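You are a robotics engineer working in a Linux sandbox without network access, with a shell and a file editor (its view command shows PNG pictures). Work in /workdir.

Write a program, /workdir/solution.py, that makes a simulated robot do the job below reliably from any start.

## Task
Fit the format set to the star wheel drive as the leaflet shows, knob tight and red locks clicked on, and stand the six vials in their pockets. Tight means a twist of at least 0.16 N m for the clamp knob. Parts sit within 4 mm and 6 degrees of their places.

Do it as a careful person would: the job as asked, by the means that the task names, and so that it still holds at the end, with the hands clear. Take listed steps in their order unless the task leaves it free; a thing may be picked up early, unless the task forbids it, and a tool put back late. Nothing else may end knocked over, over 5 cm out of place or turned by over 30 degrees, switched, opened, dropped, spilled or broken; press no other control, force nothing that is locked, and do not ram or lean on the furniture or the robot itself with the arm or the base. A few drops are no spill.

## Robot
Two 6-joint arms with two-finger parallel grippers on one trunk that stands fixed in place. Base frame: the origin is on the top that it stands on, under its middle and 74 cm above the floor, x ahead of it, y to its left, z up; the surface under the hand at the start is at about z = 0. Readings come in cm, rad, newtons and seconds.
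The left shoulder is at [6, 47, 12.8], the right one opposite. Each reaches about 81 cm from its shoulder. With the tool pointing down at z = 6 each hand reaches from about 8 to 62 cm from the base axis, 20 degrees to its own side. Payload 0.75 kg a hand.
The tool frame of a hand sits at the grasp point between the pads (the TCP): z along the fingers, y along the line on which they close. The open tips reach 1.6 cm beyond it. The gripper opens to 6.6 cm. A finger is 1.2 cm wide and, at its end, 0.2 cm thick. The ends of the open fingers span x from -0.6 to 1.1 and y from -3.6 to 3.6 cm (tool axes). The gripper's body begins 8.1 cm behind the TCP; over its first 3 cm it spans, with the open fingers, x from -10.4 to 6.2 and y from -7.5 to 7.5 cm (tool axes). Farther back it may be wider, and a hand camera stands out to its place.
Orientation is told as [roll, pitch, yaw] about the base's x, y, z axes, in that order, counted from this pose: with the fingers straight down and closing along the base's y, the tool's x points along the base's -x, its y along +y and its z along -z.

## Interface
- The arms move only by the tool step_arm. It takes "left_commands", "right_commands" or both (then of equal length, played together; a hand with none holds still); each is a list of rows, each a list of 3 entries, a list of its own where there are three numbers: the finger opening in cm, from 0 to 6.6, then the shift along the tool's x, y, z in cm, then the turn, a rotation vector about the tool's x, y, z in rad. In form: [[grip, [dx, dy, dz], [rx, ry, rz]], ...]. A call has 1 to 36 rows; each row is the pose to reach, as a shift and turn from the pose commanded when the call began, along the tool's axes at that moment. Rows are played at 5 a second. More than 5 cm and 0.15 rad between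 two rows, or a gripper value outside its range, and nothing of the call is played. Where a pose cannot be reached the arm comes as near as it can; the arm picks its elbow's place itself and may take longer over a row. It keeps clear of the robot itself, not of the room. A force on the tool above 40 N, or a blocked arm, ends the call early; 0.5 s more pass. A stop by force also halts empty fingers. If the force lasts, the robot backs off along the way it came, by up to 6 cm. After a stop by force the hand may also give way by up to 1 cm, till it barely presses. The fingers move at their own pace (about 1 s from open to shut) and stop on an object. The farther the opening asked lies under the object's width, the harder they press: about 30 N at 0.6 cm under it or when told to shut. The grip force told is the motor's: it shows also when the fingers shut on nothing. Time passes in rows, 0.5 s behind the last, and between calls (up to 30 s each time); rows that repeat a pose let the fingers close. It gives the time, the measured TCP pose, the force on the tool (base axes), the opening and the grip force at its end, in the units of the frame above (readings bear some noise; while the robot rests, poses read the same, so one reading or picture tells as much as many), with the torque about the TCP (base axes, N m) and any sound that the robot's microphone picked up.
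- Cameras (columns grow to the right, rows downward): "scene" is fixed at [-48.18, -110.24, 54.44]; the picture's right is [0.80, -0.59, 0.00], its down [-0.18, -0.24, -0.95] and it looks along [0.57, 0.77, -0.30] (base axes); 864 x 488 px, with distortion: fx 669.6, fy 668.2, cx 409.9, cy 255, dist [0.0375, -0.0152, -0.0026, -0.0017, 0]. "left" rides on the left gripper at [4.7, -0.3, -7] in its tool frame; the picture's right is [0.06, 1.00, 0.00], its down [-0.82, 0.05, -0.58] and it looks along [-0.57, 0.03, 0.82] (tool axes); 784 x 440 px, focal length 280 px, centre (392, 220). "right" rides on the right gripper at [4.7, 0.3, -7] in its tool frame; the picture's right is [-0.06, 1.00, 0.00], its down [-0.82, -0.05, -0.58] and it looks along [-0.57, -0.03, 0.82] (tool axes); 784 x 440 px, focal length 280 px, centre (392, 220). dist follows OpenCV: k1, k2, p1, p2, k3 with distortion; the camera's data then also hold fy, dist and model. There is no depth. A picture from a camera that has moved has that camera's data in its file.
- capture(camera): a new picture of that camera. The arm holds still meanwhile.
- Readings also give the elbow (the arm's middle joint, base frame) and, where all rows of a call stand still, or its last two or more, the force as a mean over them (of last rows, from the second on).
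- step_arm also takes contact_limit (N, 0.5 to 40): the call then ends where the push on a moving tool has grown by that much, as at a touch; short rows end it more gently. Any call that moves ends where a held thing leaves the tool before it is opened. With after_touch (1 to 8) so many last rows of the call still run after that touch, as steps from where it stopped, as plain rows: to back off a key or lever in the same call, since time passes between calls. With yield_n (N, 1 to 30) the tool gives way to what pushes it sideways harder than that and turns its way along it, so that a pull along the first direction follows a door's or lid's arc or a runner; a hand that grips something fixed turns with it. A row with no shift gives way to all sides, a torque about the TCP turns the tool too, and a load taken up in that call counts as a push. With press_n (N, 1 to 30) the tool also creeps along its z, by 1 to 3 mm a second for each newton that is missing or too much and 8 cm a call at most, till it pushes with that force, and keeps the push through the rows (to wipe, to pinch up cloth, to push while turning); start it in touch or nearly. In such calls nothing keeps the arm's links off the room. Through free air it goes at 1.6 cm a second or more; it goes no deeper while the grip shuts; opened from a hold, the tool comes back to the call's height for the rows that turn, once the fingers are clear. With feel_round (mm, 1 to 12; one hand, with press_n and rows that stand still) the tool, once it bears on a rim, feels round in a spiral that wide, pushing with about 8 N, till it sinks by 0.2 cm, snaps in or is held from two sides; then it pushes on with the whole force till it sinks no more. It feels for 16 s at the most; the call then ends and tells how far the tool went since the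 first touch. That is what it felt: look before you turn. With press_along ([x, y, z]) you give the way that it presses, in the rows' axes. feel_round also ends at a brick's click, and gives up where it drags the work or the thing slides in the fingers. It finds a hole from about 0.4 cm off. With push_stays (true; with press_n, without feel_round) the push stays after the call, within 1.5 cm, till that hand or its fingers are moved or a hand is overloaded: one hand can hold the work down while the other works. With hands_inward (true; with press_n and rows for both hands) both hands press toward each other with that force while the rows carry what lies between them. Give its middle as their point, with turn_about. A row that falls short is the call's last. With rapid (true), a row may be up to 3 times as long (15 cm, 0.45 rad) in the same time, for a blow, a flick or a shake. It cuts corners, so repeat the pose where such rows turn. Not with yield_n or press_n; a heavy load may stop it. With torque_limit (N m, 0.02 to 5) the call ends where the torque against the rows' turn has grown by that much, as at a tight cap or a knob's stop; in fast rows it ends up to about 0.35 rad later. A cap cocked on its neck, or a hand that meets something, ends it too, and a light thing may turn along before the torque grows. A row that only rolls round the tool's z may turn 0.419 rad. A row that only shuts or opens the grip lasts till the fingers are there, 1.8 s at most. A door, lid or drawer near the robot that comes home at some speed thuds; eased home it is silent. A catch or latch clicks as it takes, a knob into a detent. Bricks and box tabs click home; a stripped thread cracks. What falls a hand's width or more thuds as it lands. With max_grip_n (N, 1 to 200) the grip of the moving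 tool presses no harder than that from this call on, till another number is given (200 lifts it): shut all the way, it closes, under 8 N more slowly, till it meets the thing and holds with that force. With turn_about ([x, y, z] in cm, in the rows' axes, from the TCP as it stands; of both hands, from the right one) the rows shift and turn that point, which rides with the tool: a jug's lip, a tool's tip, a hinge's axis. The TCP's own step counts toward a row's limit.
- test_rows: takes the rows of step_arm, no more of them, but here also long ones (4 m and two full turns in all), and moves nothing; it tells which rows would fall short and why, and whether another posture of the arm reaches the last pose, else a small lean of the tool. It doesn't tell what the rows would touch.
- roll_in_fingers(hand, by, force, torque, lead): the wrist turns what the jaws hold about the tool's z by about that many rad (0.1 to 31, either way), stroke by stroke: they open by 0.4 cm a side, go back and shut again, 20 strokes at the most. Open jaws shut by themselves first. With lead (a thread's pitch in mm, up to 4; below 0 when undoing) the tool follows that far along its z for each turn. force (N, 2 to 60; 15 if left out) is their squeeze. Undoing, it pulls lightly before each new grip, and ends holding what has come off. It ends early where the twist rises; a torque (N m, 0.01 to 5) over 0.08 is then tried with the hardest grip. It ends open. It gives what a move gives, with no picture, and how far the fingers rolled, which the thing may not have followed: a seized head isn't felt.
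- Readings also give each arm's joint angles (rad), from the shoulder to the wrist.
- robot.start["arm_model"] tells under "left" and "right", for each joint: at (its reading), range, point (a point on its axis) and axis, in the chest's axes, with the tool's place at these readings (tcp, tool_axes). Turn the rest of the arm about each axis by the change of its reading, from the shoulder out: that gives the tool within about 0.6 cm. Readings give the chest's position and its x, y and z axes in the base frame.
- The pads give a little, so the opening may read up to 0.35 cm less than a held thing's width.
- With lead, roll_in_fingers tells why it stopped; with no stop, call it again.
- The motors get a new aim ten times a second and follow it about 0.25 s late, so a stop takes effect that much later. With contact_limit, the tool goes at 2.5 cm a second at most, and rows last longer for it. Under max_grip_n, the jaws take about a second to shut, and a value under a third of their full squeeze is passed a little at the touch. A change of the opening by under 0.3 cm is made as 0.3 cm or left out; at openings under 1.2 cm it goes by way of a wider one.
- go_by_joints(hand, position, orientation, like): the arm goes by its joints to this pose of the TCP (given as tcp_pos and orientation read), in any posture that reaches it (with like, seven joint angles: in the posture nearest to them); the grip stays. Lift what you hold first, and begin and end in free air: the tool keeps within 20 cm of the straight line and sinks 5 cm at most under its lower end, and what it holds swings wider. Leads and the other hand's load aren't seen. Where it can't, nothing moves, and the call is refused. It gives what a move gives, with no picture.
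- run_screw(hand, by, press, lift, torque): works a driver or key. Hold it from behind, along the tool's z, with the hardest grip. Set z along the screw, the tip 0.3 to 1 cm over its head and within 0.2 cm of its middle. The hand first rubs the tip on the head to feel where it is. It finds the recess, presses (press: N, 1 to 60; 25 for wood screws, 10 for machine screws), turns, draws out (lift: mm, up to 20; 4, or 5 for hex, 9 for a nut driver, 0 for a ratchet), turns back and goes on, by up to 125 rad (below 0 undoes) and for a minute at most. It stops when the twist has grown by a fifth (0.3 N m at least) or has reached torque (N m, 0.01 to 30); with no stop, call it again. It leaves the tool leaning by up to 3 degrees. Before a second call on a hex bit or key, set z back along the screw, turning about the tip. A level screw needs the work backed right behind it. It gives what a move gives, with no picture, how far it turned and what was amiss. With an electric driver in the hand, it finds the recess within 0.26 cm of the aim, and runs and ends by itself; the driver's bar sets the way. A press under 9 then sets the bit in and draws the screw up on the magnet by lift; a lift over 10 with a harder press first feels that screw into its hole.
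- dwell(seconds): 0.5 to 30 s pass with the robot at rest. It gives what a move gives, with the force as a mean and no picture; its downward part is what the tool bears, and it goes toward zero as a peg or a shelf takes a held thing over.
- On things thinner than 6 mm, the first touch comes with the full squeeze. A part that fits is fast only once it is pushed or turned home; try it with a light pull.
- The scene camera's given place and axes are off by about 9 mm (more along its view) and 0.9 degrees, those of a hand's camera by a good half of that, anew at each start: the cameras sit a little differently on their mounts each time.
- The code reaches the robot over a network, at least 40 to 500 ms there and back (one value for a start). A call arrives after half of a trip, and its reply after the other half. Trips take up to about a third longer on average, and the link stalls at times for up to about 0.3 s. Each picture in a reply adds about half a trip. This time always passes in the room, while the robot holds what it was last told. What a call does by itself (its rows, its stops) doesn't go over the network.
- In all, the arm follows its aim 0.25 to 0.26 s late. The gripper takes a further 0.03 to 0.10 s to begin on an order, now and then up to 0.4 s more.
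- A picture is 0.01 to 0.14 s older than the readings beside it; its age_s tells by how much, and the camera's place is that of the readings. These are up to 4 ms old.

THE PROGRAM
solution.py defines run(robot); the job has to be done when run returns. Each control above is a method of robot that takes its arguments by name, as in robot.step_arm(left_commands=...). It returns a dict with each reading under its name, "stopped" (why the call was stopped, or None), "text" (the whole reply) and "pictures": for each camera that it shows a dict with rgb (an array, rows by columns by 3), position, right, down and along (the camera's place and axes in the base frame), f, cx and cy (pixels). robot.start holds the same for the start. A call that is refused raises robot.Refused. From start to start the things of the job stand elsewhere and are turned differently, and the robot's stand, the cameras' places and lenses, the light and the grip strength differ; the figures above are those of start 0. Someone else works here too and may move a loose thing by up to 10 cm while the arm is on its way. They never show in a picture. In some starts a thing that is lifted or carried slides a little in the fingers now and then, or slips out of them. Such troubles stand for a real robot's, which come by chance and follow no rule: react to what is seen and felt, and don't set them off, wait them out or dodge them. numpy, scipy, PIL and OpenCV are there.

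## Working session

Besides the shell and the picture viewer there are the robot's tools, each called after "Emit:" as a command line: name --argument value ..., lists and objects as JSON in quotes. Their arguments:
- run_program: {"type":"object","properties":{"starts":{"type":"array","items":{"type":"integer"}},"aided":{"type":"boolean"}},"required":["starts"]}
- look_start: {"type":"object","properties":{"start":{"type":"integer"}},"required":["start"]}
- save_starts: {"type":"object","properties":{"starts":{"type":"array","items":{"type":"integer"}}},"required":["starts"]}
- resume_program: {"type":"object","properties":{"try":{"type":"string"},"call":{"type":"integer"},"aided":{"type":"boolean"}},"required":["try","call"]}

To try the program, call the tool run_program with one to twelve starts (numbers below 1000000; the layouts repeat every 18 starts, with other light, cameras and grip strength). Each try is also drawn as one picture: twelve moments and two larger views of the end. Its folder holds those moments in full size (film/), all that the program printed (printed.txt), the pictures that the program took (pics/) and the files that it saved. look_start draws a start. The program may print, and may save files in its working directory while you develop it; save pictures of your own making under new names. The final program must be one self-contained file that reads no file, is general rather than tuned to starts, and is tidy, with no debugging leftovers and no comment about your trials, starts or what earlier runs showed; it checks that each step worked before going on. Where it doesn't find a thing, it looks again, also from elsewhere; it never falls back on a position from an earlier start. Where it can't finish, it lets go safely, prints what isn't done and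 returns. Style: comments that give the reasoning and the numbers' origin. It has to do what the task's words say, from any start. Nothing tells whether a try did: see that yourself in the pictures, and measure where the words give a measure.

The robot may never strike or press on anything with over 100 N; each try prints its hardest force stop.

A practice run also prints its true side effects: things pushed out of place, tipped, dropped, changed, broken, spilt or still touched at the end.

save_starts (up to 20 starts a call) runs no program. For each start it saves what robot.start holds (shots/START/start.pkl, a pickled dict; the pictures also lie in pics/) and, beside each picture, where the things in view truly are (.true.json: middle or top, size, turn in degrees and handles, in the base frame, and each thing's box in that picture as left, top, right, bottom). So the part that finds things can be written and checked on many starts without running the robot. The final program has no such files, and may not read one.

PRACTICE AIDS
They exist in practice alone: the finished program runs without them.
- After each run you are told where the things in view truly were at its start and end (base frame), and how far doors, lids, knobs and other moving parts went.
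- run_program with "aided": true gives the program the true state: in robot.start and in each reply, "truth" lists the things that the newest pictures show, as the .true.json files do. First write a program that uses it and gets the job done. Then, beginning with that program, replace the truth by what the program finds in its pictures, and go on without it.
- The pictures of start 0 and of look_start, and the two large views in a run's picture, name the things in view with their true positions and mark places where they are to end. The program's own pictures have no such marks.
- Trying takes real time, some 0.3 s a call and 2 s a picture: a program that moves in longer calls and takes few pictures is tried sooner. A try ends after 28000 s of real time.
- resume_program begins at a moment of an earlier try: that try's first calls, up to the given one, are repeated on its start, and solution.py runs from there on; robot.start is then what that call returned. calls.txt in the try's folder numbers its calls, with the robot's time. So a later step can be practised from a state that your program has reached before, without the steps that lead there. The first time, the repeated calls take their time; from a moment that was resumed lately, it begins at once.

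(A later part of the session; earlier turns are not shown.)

View /workdir/viz/m_scene_0.jpg

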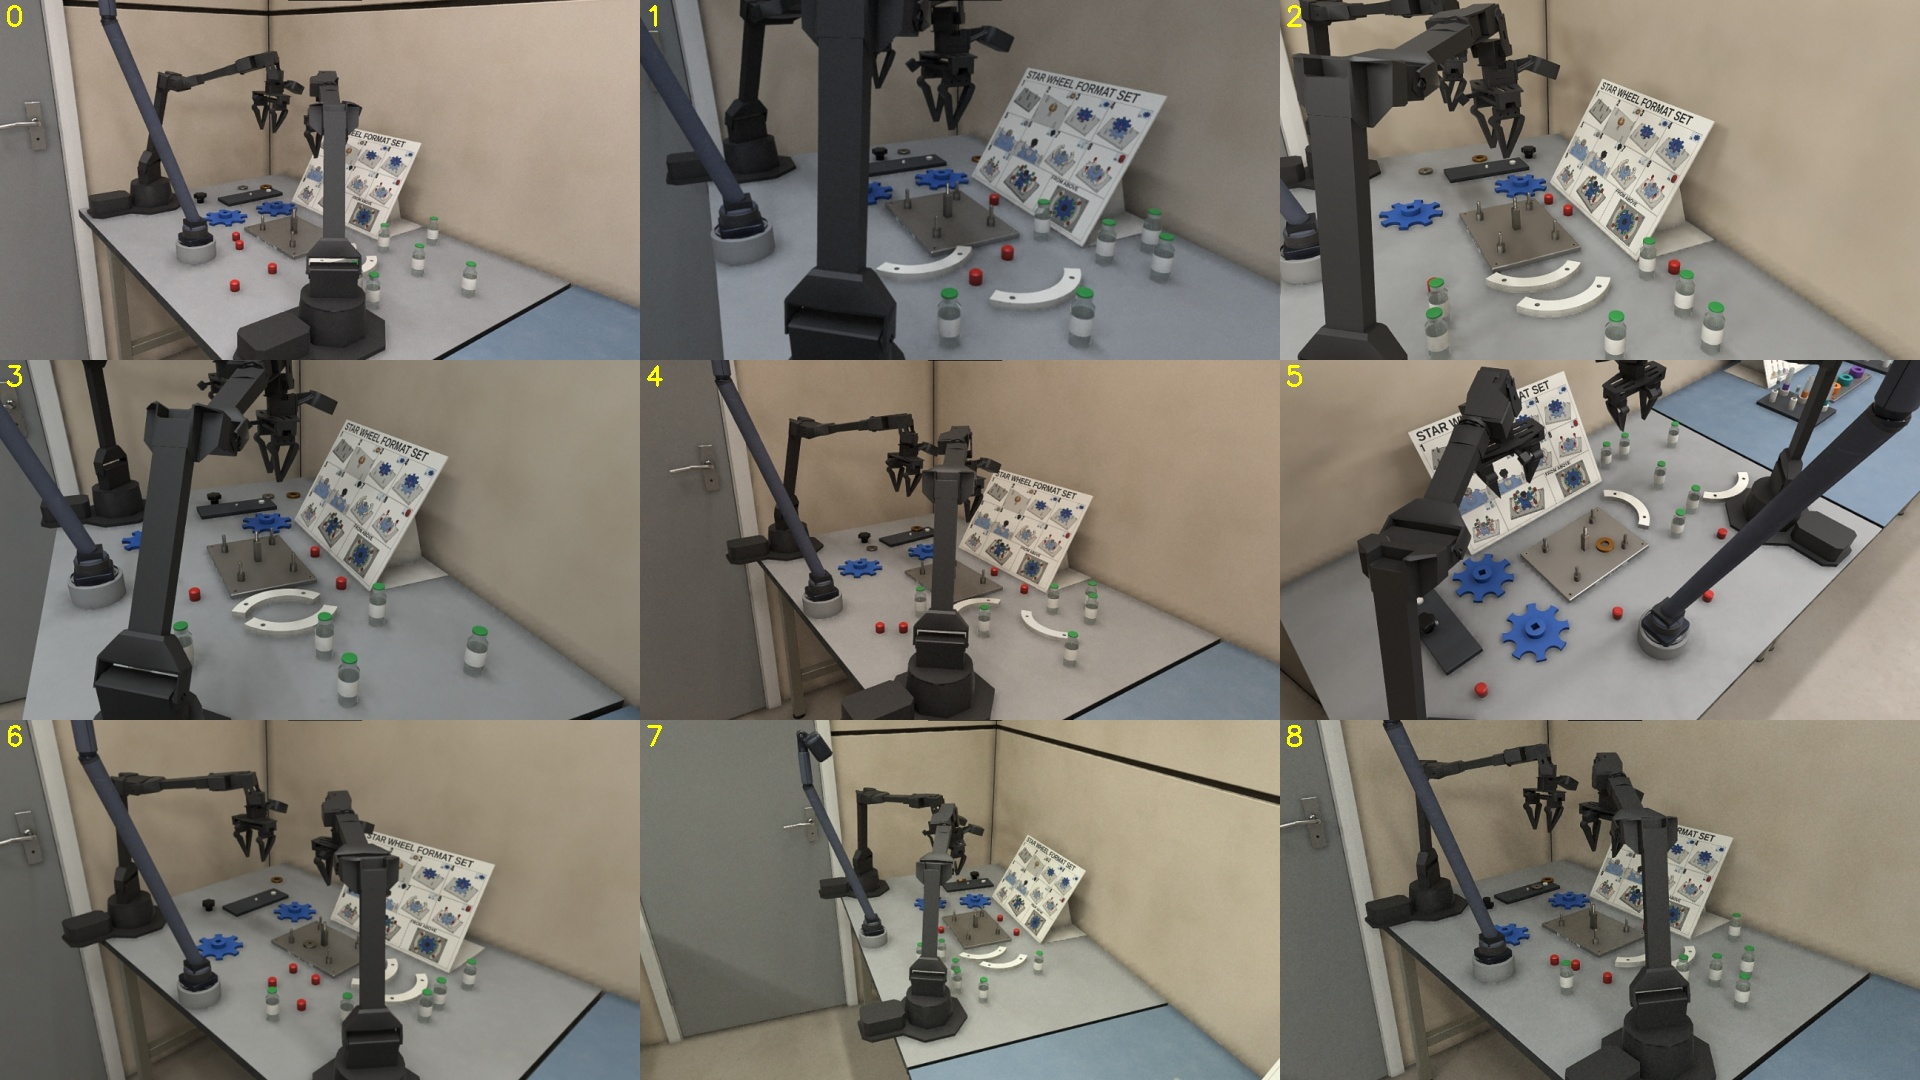

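View /workdir/viz/m_scene_1.jpg

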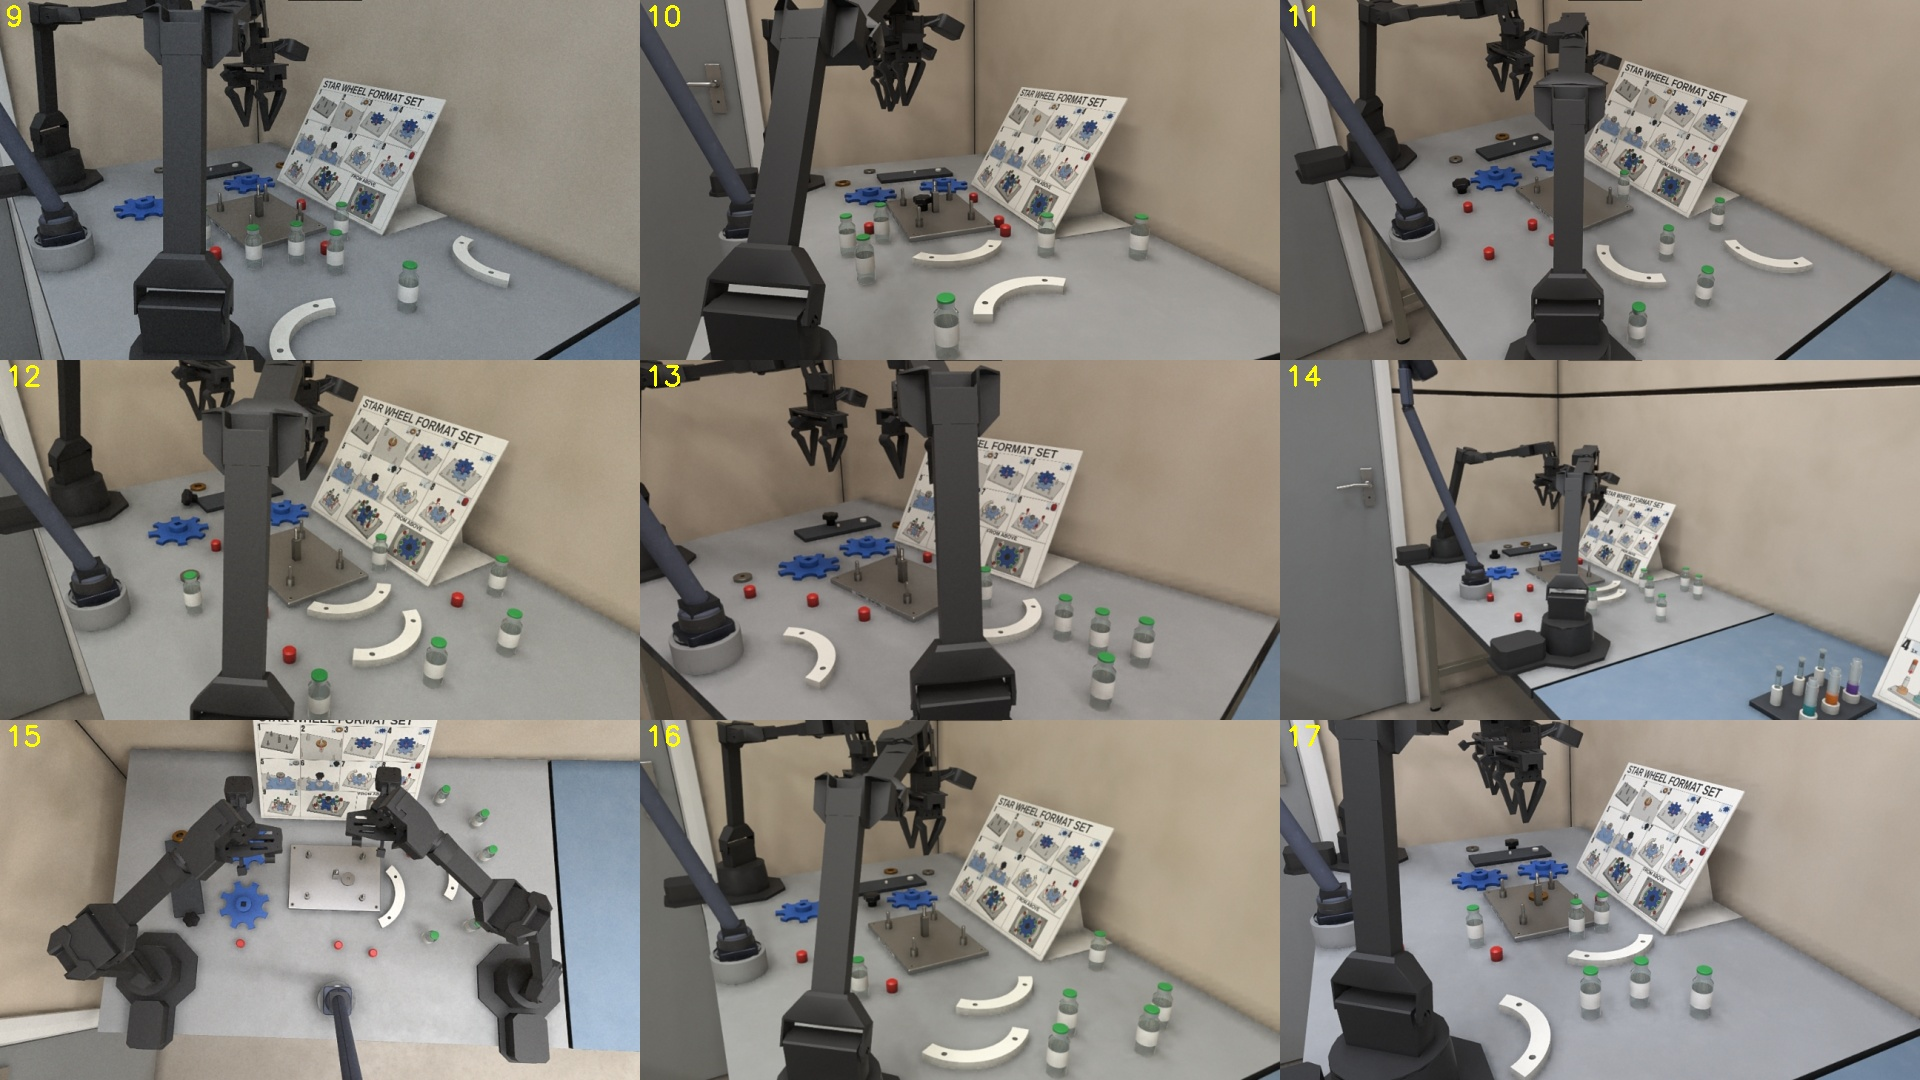

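View /workdir/viz/m_left_0.jpg

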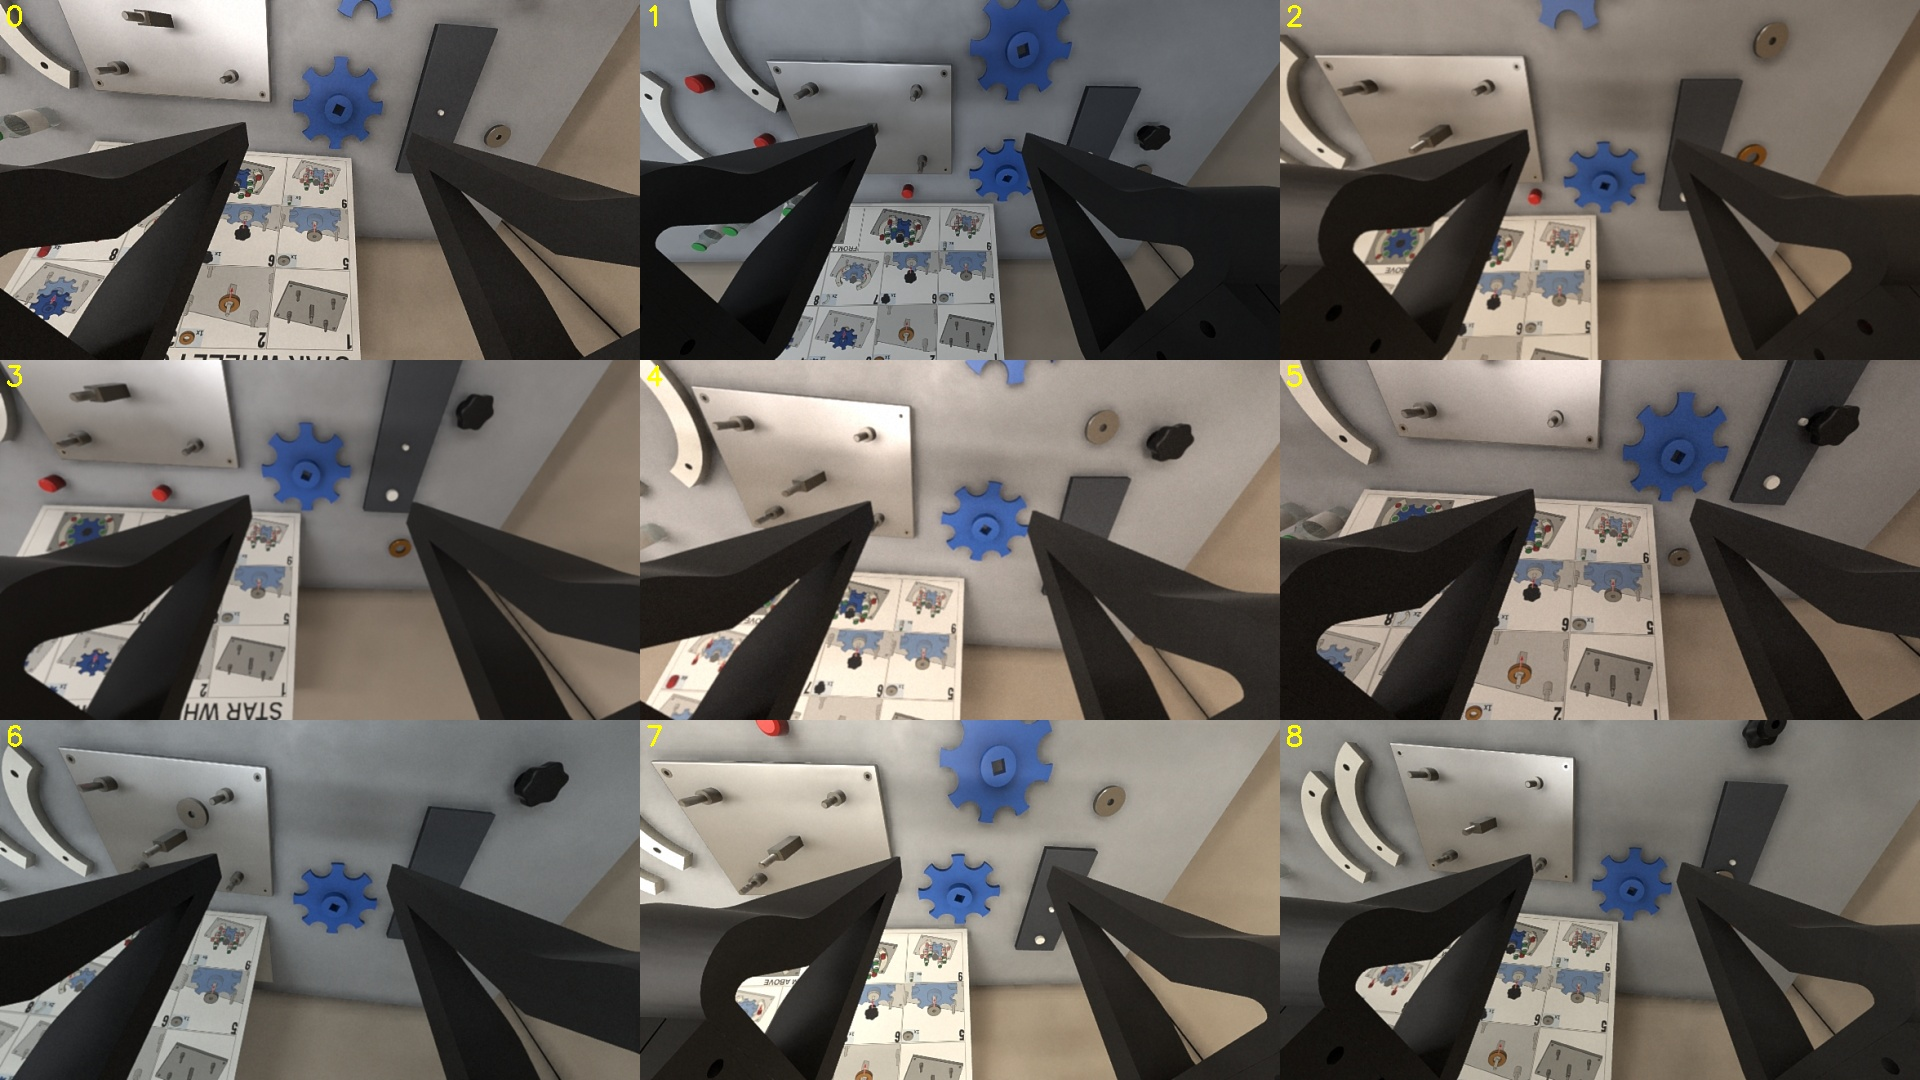

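```bash
cd /workdir; python3 - <<'E'
import json
for s in range(18):
    th={}
    for cam in ['scene','left','right']:
        for t in json.load(open(f'shots/{s}/pics/000_{cam}.true.json'))['things']:
            th[(t['name'],tuple(t['centre']))]=t
    for t in th.values():
        if t['tilt'] or t['foot_top_z'][0]>0.05 or t['name']=='hub board' or set(t)-{'name','centre','size','yaw','tilt','foot_top_z','box'}: print(s,t)
E
```

```text
0 {'name': 'bronze thrust ring', 'centre': [45.5, 37.9, 1.6], 'size': [4.4, 4.4, 0.8], 'yaw': 157.0, 'tilt': 0, 'foot_top_z': [1.2, 2.0], 'box': [771, 160, 784, 186]}
4 {'name': 'bronze thrust ring', 'centre': [51.0, 38.7, 1.6], 'size': [4.4, 4.4, 0.8], 'yaw': 169.0, 'tilt': 0, 'foot_top_z': [1.2, 2.0]}
5 {'name': 'bronze thrust ring', 'centre': [25.5, -8.1, 1.6], 'size': [4.4, 4.4, 0.8], 'yaw': 44.0, 'tilt': 0, 'foot_top_z': [1.2, 2.0]}
5 {'name': 'clamp knob', 'centre': [32.5, 34.4, 2.8], 'size': [4.2, 4.2, 3.2], 'yaw': 95.0, 'tilt': 0, 'foot_top_z': [1.2, 4.4]}
6 {'name': 'thick steel washer', 'centre': [34.9, -1.4, 1.6], 'size': [3.8, 3.8, 0.8], 'yaw': -106.0, 'tilt': 0, 'foot_top_z': [1.2, 2.0], 'box': [504, 75, 547, 118]}
7 {'name': 'bronze thrust ring', 'centre': [48.9, 39.4, 1.3], 'size': [4.4, 4.4, 0.8], 'yaw': -10.0, 'tilt': 26, 'foot_top_z': [-0.1, 2.8], 'box': [745, 186, 760, 193]}
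8 {'name': 'bronze thrust ring', 'centre': [46.2, 40.7, 1.6], 'size': [4.4, 4.4, 0.8], 'yaw': 145.0, 'tilt': 0, 'foot_top_z': [1.2, 2.0], 'box': [707, 205, 747, 232]}
8 {'name': 'thick steel washer', 'centre': [39.3, 37.4, 1.6], 'size': [3.8, 3.8, 0.8], 'yaw': -63.0, 'tilt': 0, 'foot_top_z': [1.2, 2.0], 'box': [718, 163, 758, 191]}
8 {'name': 'clamp knob', 'centre': [19.2, 36.5, 1.6], 'size': [4.2, 4.2, 3.2], 'yaw': 165.0, 'tilt': 180, 'foot_top_z': [0.0, 3.2]}
9 {'name': 'clamp knob', 'centre': [32.9, 35.6, 2.8], 'size': [4.2, 4.2, 3.2], 'yaw': 11.0, 'tilt': 0, 'foot_top_z': [1.2, 4.4]}
10 {'name': 'clamp knob', 'centre': [35.7, 8.6, 2.8], 'size': [4.2, 4.2, 3.2], 'yaw': -149.0, 'tilt': 0, 'foot_top_z': [1.2, 4.4], 'box': [511, 132, 553, 165]}
12 {'name': 'clamp knob', 'centre': [30.0, 35.8, 1.8], 'size': [4.2, 4.2, 3.2], 'yaw': -123.0, 'tilt': 68, 'foot_top_z': [-1.4, 5.1]}
13 {'name': 'clamp knob', 'centre': [50.0, 37.2, 2.8], 'size': [4.2, 4.2, 3.2], 'yaw': -16.0, 'tilt': 0, 'foot_top_z': [1.2, 4.4], 'box': [754, 221, 784, 253]}
14 {'name': 'clamp knob', 'centre': [21.0, 35.3, 1.6], 'size': [4.2, 4.2, 3.2], 'yaw': 162.0, 'tilt': 180, 'foot_top_z': [0.0, 3.2]}
15 {'name': 'bronze thrust ring', 'centre': [43.2, 43.9, 1.4], 'size': [4.4, 4.4, 0.8], 'yaw': -164.0, 'tilt': 29, 'foot_top_z': [-0.1, 2.9]}
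15 {'name': 'thick steel washer', 'centre': [32.4, -2.5, 1.6], 'size': [3.8, 3.8, 0.8], 'yaw': -4.0, 'tilt': 0, 'foot_top_z': [1.2, 2.0], 'box': [420, 28, 462, 76]}
16 {'name': 'hub board', 'centre': [42.5, 32.5, 0.9], 'size': [8.0, 22.0, 1.8], 'yaw': -90.0, 'tilt': 0, 'foot_top_z': [0.0, 1.8], 'box': [733, 133, 784, 215]}
17 {'name': 'bronze thrust ring', 'centre': [39.2, -0.5, 1.6], 'size': [4.4, 4.4, 0.8], 'yaw': -162.0, 'tilt': 0, 'foot_top_z': [1.2, 2.0], 'box': [511, 122, 550, 157]}
17 {'name': 'hub board', 'centre': [42.5, 32.5, 0.9], 'size': [8.0, 22.0, 1.8], 'yaw': -90.0, 'tilt': 0, 'foot_top_z': [0.0, 1.8], 'box': [735, 132, 784, 205]}
```

```bash
cd /workdir; cat > solution.py <<'E'
import numpy as np, time, cv2, pickle
from scipy.spatial.transform import Rotation as Rot
R0=np.diag([-1.,1,-1])
def pose(r,h):
    return np.array(r[h+'_tcp_pos']), Rot.from_euler('xyz',r[h+'_orientation']).as_matrix()@R0
def run(robot):
    print(dir(robot))
    cmd={h:pose(robot.start,h) for h in('left','right')}
    def move(h,p,R,grip=6.6,**k):
        p0,Rc=cmd[h]; p=np.array(p,float)
        d=Rc.T@(p-p0); w=Rot.from_matrix(Rc.T@R).as_rotvec()
        n=int(max(np.linalg.norm(d)/3,np.linalg.norm(w)/.12))+1
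        rows=[[grip,list(d*i/n),list(w*i/n)] for i in range(1,n+1)]
        t=time.time()
        r=robot.step_arm(**{h+'_commands':rows},**k)
        print('move',h,p,n,time.time()-t,list(r.get('pictures',{}).keys()))
        print(r['text'])
        cmd[h]=(p,R)
        return r
    def ori(yaw,tilt,roll=0):
        return Rot.from_euler('z',yaw).as_matrix()@Rot.from_euler('y',-tilt).as_matrix()@R0@Rot.from_euler('z',roll).as_matrix()
    def cap(c):
        t=time.time(); r=robot.capture(camera=c); print('cap',time.time()-t, r['text'], r.keys()); return r
    move('left',[25,30,28],ori(0,0))
    r=move('right',[38,-4,26],ori(0.3,0.5))
    print(r.keys(), r.get('truth'))
    cap('right')
    for y in (-10,-2,6):
        for x,z in((45,24),(41,16)):
            move('right',[x,y,z],ori(0.1,0.75))
            cap('right')
    move('right',[28,-2,20],ori(0.5,0.0))
    cap('right')
    move('right',[22,-10,14],ori(0.8,0.3))
    cap('right')
    print(robot.test_rows(right_commands=[[6.6,[-50,0,0],[0,0,0]]]))
E
```

```text
(no output)
```

Emit:
run_program --starts '[0]' --aided true

```text
start 0: the program ran to its end; ended at 21 s after 20 calls; force stops 0; side effects: none; picture: runs/003_start0/film.png
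truly, at the start (base frame, cm): bronze thrust ring middle [45.5, 37.9, 1.6], turned 157.0 degrees; thick steel washer middle [40.2, 45.6, 0.4], turned -43.0 degrees; star wheel middle [19.3, 20.4, 1.1], turned -88.0 degrees; star wheel middle [37.2, 18.5, 1.1], turned -110.0 degrees; curved guide middle [28.5, -22.4, 0.7], turned -82.0 degrees; curved guide middle [27.1, -30.7, 0.7], turned -88.0 degrees; test vial middle [38.6, -40.2, 3.9], turned -78.0 degrees; test vial middle [19.0, -44.8, 3.9], turned 137.0 degrees; test vial middle [41.7, -25.8, 3.9], turned 155.0 degrees; test vial middle [56.4, -30.0, 3.9], turned -14.0 degrees; test vial middle [19.9, -38.6, 3.9], turned -81.0 degrees; test vial middle [40.0, -53.4, 3.9], turned 11.0 degrees; clamp knob middle [20.1, 39.6, 1.6], turned 163.0 degrees; quick lock middle [11.4, -2.1, 1.1], turned 18.0 degrees; quick lock middle [10.8, -19.1, 1.1], turned -117.0 degrees; quick lock middle [13.6, 3.6, 1.1], turned 64.0 degrees
truly, at the end (base frame, cm): bronze thrust ring middle [45.5, 37.9, 1.6], turned 157.0 degrees; thick steel washer middle [40.2, 45.6, 0.4], turned -43.0 degrees; star wheel middle [19.3, 20.4, 1.1], turned -88.0 degrees; star wheel middle [37.2, 18.5, 1.1], turned -110.0 degrees; curved guide middle [28.5, -22.4, 0.7], turned -82.0 degrees; curved guide middle [27.1, -30.7, 0.7], turned -88.0 degrees; test vial middle [38.6, -40.2, 3.9], turned -78.0 degrees; test vial middle [19.0, -44.8, 3.9], turned 137.0 degrees; test vial middle [41.7, -25.8, 3.9], turned 155.0 degrees; test vial middle [56.4, -30.0, 3.9], turned -14.0 degrees; test vial middle [19.9, -38.6, 3.9], turned -81.0 degrees; test vial middle [40.0, -53.4, 3.9], turned 11.0 degrees; clamp knob middle [20.1, 39.6, 1.6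], turned 163.0 degrees; quick lock middle [11.4, -2.1, 1.1], turned 18.0 degrees; quick lock middle [10.8, -19.1, 1.1], turned -117.0 degrees; quick lock middle [13.6, 3.6, 1.1], turned 64.0 degrees
t_keys(['stopped', 'text', 'taken', 'truth', 'pictures'])
{'stopped': None, 'text': 'right hand would fall short: row 1 (row 1: the arm is stretched; short by 25.4 cm and 0.0 rad; no clear posture reaches the last pose from here)', 'right hand would fall short': 'row 1 (row 1: the arm is stretched; short by 25.4 cm and 0.0 rad; no clear posture reaches the last pose from here)', 'truth': [{'name': 'bronze thrust ring', 'centre': [45.5, 37.9, 1.6], 'size': [4.4, 4.4, 0.8], 'yaw': 157.0, 'tilt': 0, 'foot_top_z': [1.2, 2.0]}, {'name': 'thick steel washer', 'centre': [40.2, 45.6, 0.4], 'size': [3.8, 3.8, 0.8], 'yaw': -43.0, 'tilt': 0, 'foot_top_z': [0.0, 0.8]}, {'name': 'star wheel', 'centre': [19.3, 20.4, 1.1], 'size': [13.2, 13.2, 2.2], 'yaw': -88.0, 'tilt': 0, 'foot_top_z': [0.0, 2.2]}, {'name': 'star wheel', 'centre': [37.2, 18.5, 1.1], 'size': [13.2, 13.2, 2.2], 'yaw': -110.0, 'tilt': 0, 'foot_top_z': [0.0, 2.2]}, {'name': 'curved guide', 'centre': [28.5, -22.4, 0.7], 'size': [6.1, 17.7, 1.4], 'yaw': -82.0, 'tilt': 0, 'foot_top_z': [0.0, 1.4]}, {'name': 'curved guide', 'centre': [27.1, -30.7, 0.7], 'size': [6.1, 17.7, 1.4], 'yaw': -88.0, 'tilt': 0, 'foot_top_z': [0.0, 1.4]}, {'name': 'test vial', 'centre': [38.6, -40.2, 3.9], 'size': [3.0, 3.0, 7.8], 'yaw': -78.0, 'tilt': 0, 'foot_top_z': [0.0, 7.8]}, {'name': 'test vial', 'centre': [19.0, -44.8, 3.9], 'size': [3.0, 3.0, 7.8], 'yaw': 137.0, 'tilt': 0, 'foot_top_z': [0.0, 7.8]}, {'name': 'test vial', 'centre': [41.7, -25.8, 3.9], 'size': [3.0, 3.0, 7.8], 'yaw': 155.0, 'tilt': 0, 'foot_top_z': [0.0, 7.8]}, {'name': 'test vial',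 'centre': [56.4, -30.0, 3.9], 'size': [3.0, 3.0, 7.8], 'yaw': -14.0, 'tilt': 0, 'foot_top_z': [0.0, 7.8]}, {'name': 'test vial', 'centre': [19.9, -38.6, 3.9], 'size': [3.0, 3.0, 7.8], 'yaw': -81.0, 'tilt': 0, 'foot_top_z': [0.0, 7.8]}, {'name': 'test vial', 'centre': [40.0, -53.4, 3.9], 'size': [3.0, 3.0, 7.8], 'yaw': 11.0, 'tilt': 0, 'foot_top_z': [0.0, 7.8]}, {'name': 'clamp knob', 'centre': [20.1, 39.6, 1.6], 'size': [4.2, 4.2, 3.2], 'yaw': 163.0, 'tilt': 0, 'foot_top_z': [0.0, 3.2]}, {'name': 'quick lock', 'centre': [11.4, -2.1, 1.1], 'size': [2.2, 2.2, 2.2], 'yaw': 18.0, 'tilt': 0, 'foot_top_z': [0.0, 2.2]}, {'name': 'quick lock', 'centre': [10.8, -19.1, 1.1], 'size': [2.2, 2.2, 2.2], 'yaw': -117.0, 'tilt': 0, 'foot_top_z': [0.0, 2.2]}, {'name': 'quick lock', 'centre': [13.6, 3.6, 1.1], 'size': [2.2, 2.2, 2.2], 'yaw': 64.0, 'tilt': 0, 'foot_top_z': [0.0, 2.2]}], 'pictures': {}}
```

```bash
cd /workdir/runs/003_start0; ls -R . | head -70; cat calls.txt | cut -c1-200; cut -c1-400 printed.txt | head -70; grep -E "^(move|cap)" printed.txt | cut -c1-200
```

```text
.:
calls.txt
film
film.png
pics
printed.txt
solution.py

./film:
00_0s.png
01_0s.png
02_6s.png
03_6s.png
04_6s.png
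05_12s.png
06_12s.png
07_18s.png
08_18s.png
09_18s.png
10_21s.png
11_21s.png

./pics:
000_left.json
000_left.png
000_right.json
000_right.png
000_scene.json
000_scene.png
003_right.json
003_right.png
006_right.json
006_right.png
008_right.json
008_right.png
010_right.json
010_right.png
013_right.json
013_right.png
015_right.json
015_right.png
017_right.json
017_right.png
020_right.json
020_right.png
022_right.json
022_right.png
1 1.9 s step_arm
2 3.7 s step_arm
3 4.0 s capture
4 5.7 s step_arm
5 6.0 s capture
6 7.5 s step_arm
7 7.8 s capture
8 9.7 s step_arm
9 10.0 s capture
10 11.5 s step_arm
11 11.8 s capture
12 13.6 s step_arm
13 13.8 s capture
14 15.4 s step_arm
15 15.7 s capture
16 18.2 s step_arm
17 18.5 s capture
18 20.2 s step_arm
19 20.5 s capture
20 20.9 s test_rows
['Refused', '__class__', '__delattr__', '__dict__', '__dir__', '__doc__', '__eq__', '__firstlineno__', '__format__', '__ge__', '__getattr__', '__getattribute__', '__getstate__', '__gt__', '__hash__', '__init__', '__init_subclass__', '__le__', '__lt__', '__module__', '__ne__', '__new__', '__reduce__', '__reduce_ex__', '__repr__', '__setattr__', '__sizeof__', '__static_attributes__', '__str__', '__s
move left [25. 30. 28.] 6 0.9341650009155273 []
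time_s: 1.9
left_tcp_pos: [25.11, 29.72, 27.87]
left_orientation: [0.0, 0.007, -0.004]
left_ft_force: [6.9, -7.3, 7.0]
left_ft_torque: [0.23, 0.14, 0.05]
left_opening: 6.61
left_grip_force: 0.1
left_joint angles: [0.733, -0.318, 0.0, 1.731, 0.005, 1.735, 0.728]
left_elbow: [3.21, 49.52, 43.18]
right_tcp_pos: [33.81, -10.76, 24.73]
right_orientation: [-0.009, 0.005, 0.0]
right_ft_force: [5.7, 7.7, 5.4]
right_ft_torque: [-0.22, 0.2, 0.0]
right_opening: 6.61
right_grip_force: 0.1
right_joint angles: [0.916, 0.375, 0.0, 0.99, 0.0, 1.789, 0.915]
right_elbow: [16.08, -33.9, 38.51]
left joints allow a turn about the tool's z of: [3.665, -2.269]
chest position: [0.01, -0.01, 12.8]
chest axes: [[1.0, 0.0, 0.0], [0.0, 1.0, 0.0], [0.0, 0.0, 1.0]]
move right [38. -4. 26.] 5 0.7071576118469238 []
time_s: 3.7
left_tcp_pos: [25.09, 29.78, 27.81]
left_orientation: [0.002, 0.007, -0.004]
left_ft_force: [7.3, -7.4, 7.6]
left_ft_torque: [0.15, 0.28, 0.03]
left_opening: 6.61
left_grip_force: 0.1
left_joint angles: [0.731, -0.321, 0.0, 1.737, 0.003, 1.731, 0.728]
left_elbow: [3.21, 49.52, 43.18]
right_tcp_pos: [37.96, -4.21, 26.61]
right_orientation: [0.007, -0.501, 0.29]
right_ft_force: [3.5, 4.2, 7.6]
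right_ft_torque: [-0.17, 0.24, -0.08]
right_opening: 6.61
right_grip_force: 0.0
right_joint angles: [1.051, 0.374, 0.0, 1.011, -0.339, 1.388, 0.759]
right_elbow: [14.2, -32.7, 38.59]
right joints allow a turn about the tool's z of: [2.269, -3.665]
chest position: [0.01, -0.01, 12.8]
chest axes: [[1.0, 0.0, 0.0], [0.0, 1.0, 0.0], [0.0, 0.0, 1.0]]
dict_keys(['stopped', 'text', 'time_s', 'left_tcp_pos', 'left_orientation', 'left_ft_force', 'left_ft_torque', 'left_opening', 'left_grip_force', 'left_joint angles', 'left_elbow', 'right_tcp_pos', 'right_orientation', 'right_ft_force', 'right_ft_torque', 'right_opening', 'right_grip_force', 'right_joint angles', 'right_elbow', "right joints allow a turn about the tool's z of", 'chest position', '
cap 0.7064752578735352 taken dict_keys(['stopped', 'text', 'taken', 'truth', 'pictures'])
move right [ 45. -10.  24.] 4 0.7621703147888184 []
time_s: 5.7
left_tcp_pos: [25.07, 29.8, 27.79]
left_orientation: [0.002, 0.007, -0.004]
left_ft_force: [6.3, -6.9, 5.0]
left_ft_torque: [0.11, 0.22, 0.01]
left_opening: 6.61
left_grip_force: 0.0
left_joint angles: [0.731, -0.321, 0.0, 1.738, 0.003, 1.731, 0.728]
left_elbow: [3.21, 49.6, 43.1]
right_tcp_pos: [44.98, -9.55, 22.83]
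right_orientation: [-0.021, -0.728, 0.117]
right_ft_force: [10.6, 17.5, 4.6]
right_ft_torque: [-0.14, 0.21, -0.18]
right_opening: 6.61
right_grip_force: 0.1
right_joint angles: [0.955, 0.302, 0.0, 1.333, -0.616, 1.075, 1.025]
right_elbow: [14.38, -35.08, 39.7]
right joints allow a turn about the tool's z of: [1.92, -4.014]
chest position: [0.01, -0.01, 12.8]
chest axes: [[1.0, 0.0, 0.0], [0.0, 1.0, 0.0], [0.0, 0.0, 1.0]]
cap 0.9324648380279541 taken dict_keys(['stopped', 'text', 'taken', 'truth', 'pictures'])
move right [ 41. -10.  16.] 3 0.6226987838745117 []
time_s: 7.5
left_tcp_pos: [25.06, 29.81, 27.77]
move left [25. 30. 28.] 6 0.9341650009155273 []
move right [38. -4. 26.] 5 0.7071576118469238 []
cap 0.7064752578735352 taken dict_keys(['stopped', 'text', 'taken', 'truth', 'pictures'])
move right [ 45. -10.  24.] 4 0.7621703147888184 []
cap 0.9324648380279541 taken dict_keys(['stopped', 'text', 'taken', 'truth', 'pictures'])
move right [ 41. -10.  16.] 3 0.6226987838745117 []
cap 0.6927065849304199 taken dict_keys(['stopped', 'text', 'taken', 'truth', 'pictures'])
move right [45. -2. 24.] 5 0.8068399429321289 []
cap 0.7974443435668945 taken dict_keys(['stopped', 'text', 'taken', 'truth', 'pictures'])
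move right [41. -2. 16.] 3 0.6305031776428223 []
cap 0.9433605670928955 taken dict_keys(['stopped', 'text', 'taken', 'truth', 'pictures'])
move right [45.  6. 24.] 5 0.7627696990966797 []
cap 0.6286756992340088 taken dict_keys(['stopped', 'text', 'taken', 'truth', 'pictures'])
move right [41.  6. 16.] 3 0.6859707832336426 []
cap 0.8730216026306152 taken dict_keys(['stopped', 'text', 'taken', 'truth', 'pictures'])
move right [28. -2. 20.] 8 0.9796123504638672 []
cap 1.0496511459350586 taken dict_keys(['stopped', 'text', 'taken', 'truth', 'pictures'])
move right [ 22. -10.  14.] 4 0.7721705436706543 []
cap 0.6722640991210938 taken dict_keys(['stopped', 'text', 'taken', 'truth', 'pictures'])
```

```bash
cd /workdir; python3 - <<'E'
import cv2,numpy as np
ims=[cv2.imread(f'runs/003_start0/pics/{n}_right.png')[::-1,::-1] for n in('003','006','010','013','015','017')]
cv2.imwrite('viz/a.png',np.vstack([np.hstack(ims[i*2:i*2+2]) for i in range(3)]))
ims=[cv2.imread(f'runs/003_start0/pics/{n}_right.png') for n in('020','022')]
cv2.imwrite('viz/b.png',np.hstack(ims))
E
```

```text
(no output)
```

View /workdir/viz/a.png

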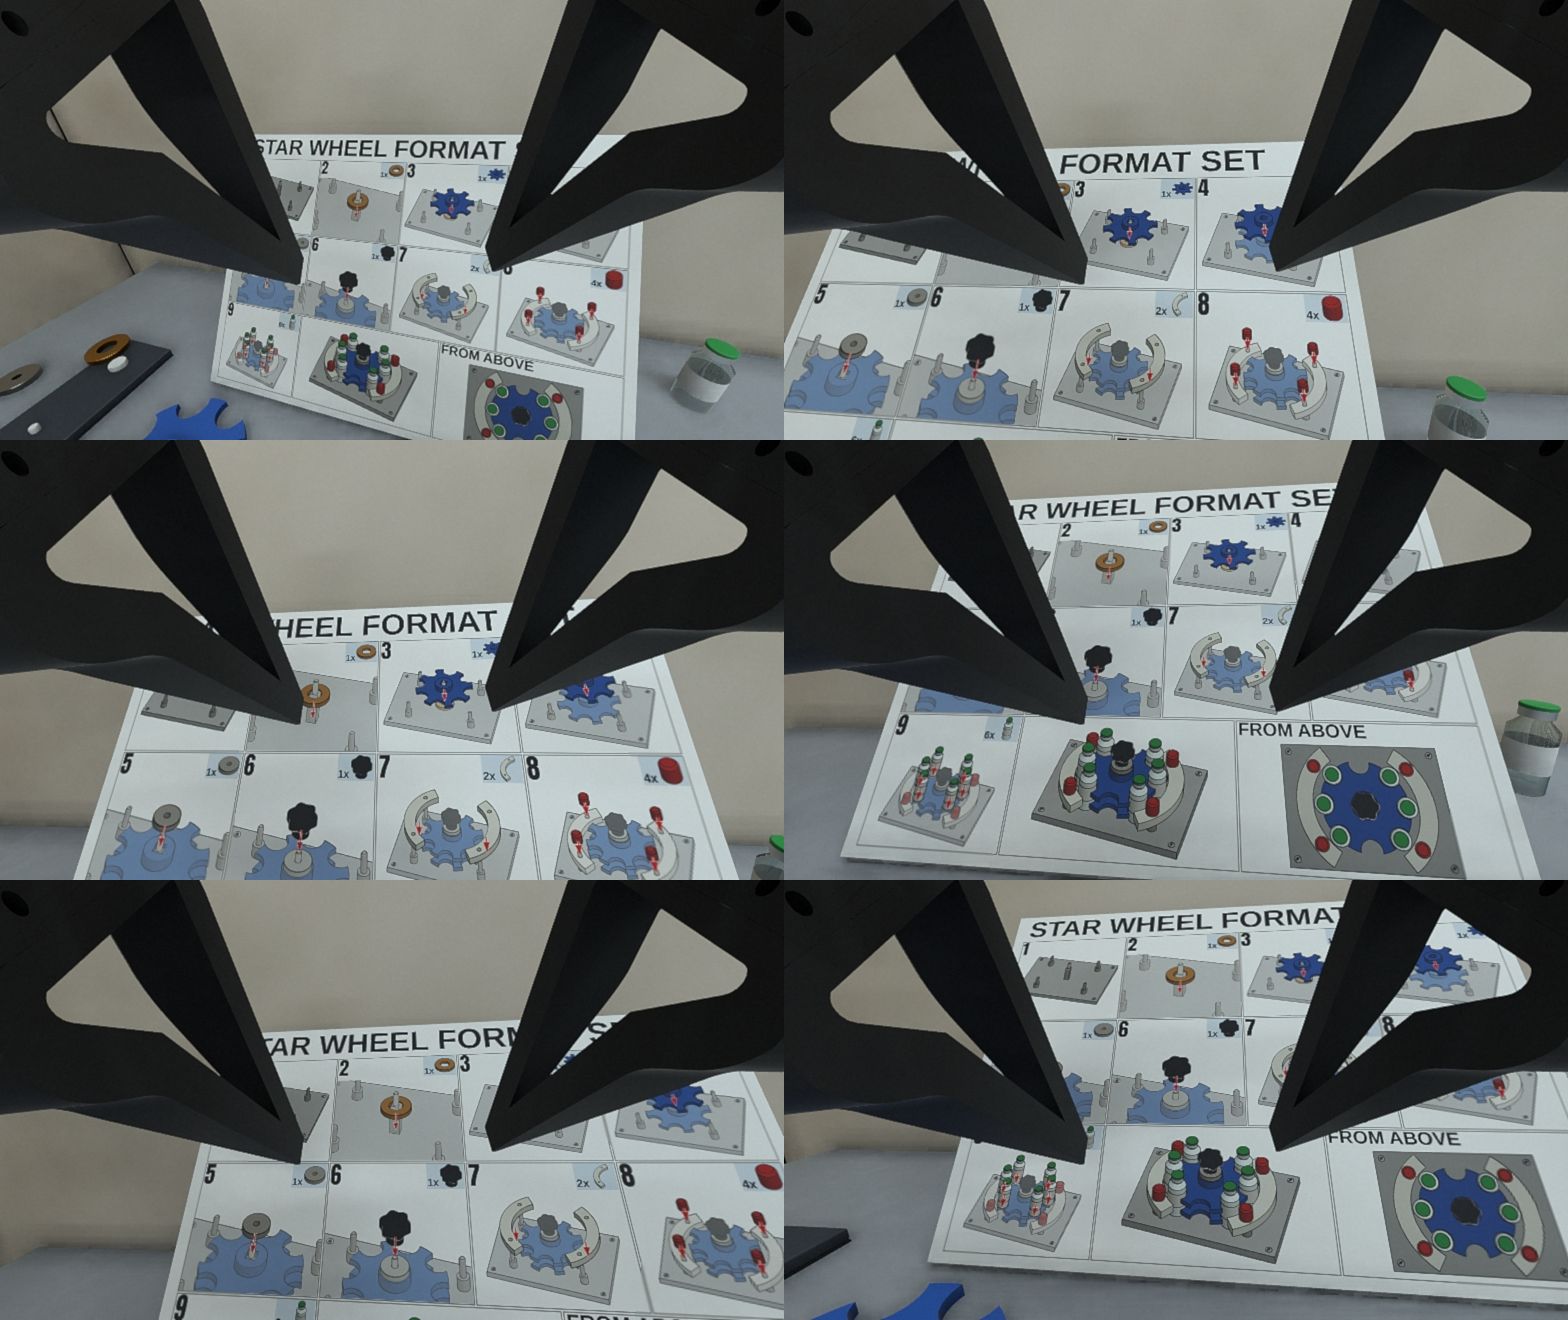

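View /workdir/viz/b.png

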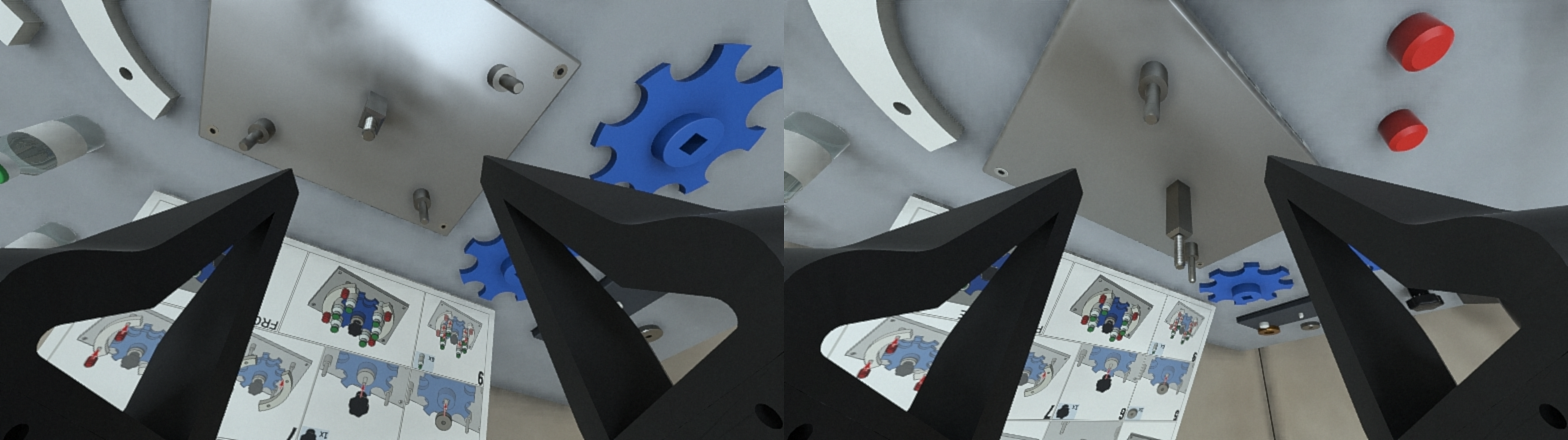

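```bash
cd /workdir; python3 - <<'E'
import cv2,numpy as np
a=cv2.imread('runs/003_start0/pics/013_right.png')[::-1,::-1]
b=cv2.imread('runs/003_start0/pics/010_right.png')[::-1,::-1]
c=cv2.imread('runs/003_start0/pics/015_right.png')[::-1,::-1]
r=lambda x:cv2.resize(x,(1600,int(1600*x.shape[0]/x.shape[1])),interpolation=cv2.INTER_CUBIC)
cv2.imwrite('viz/a.png',np.vstack([r(a[275:440,220:700]),r(b[190:320,360:700]),r(c[280:430,190:640])]))
E
```

```text
(no output)
```

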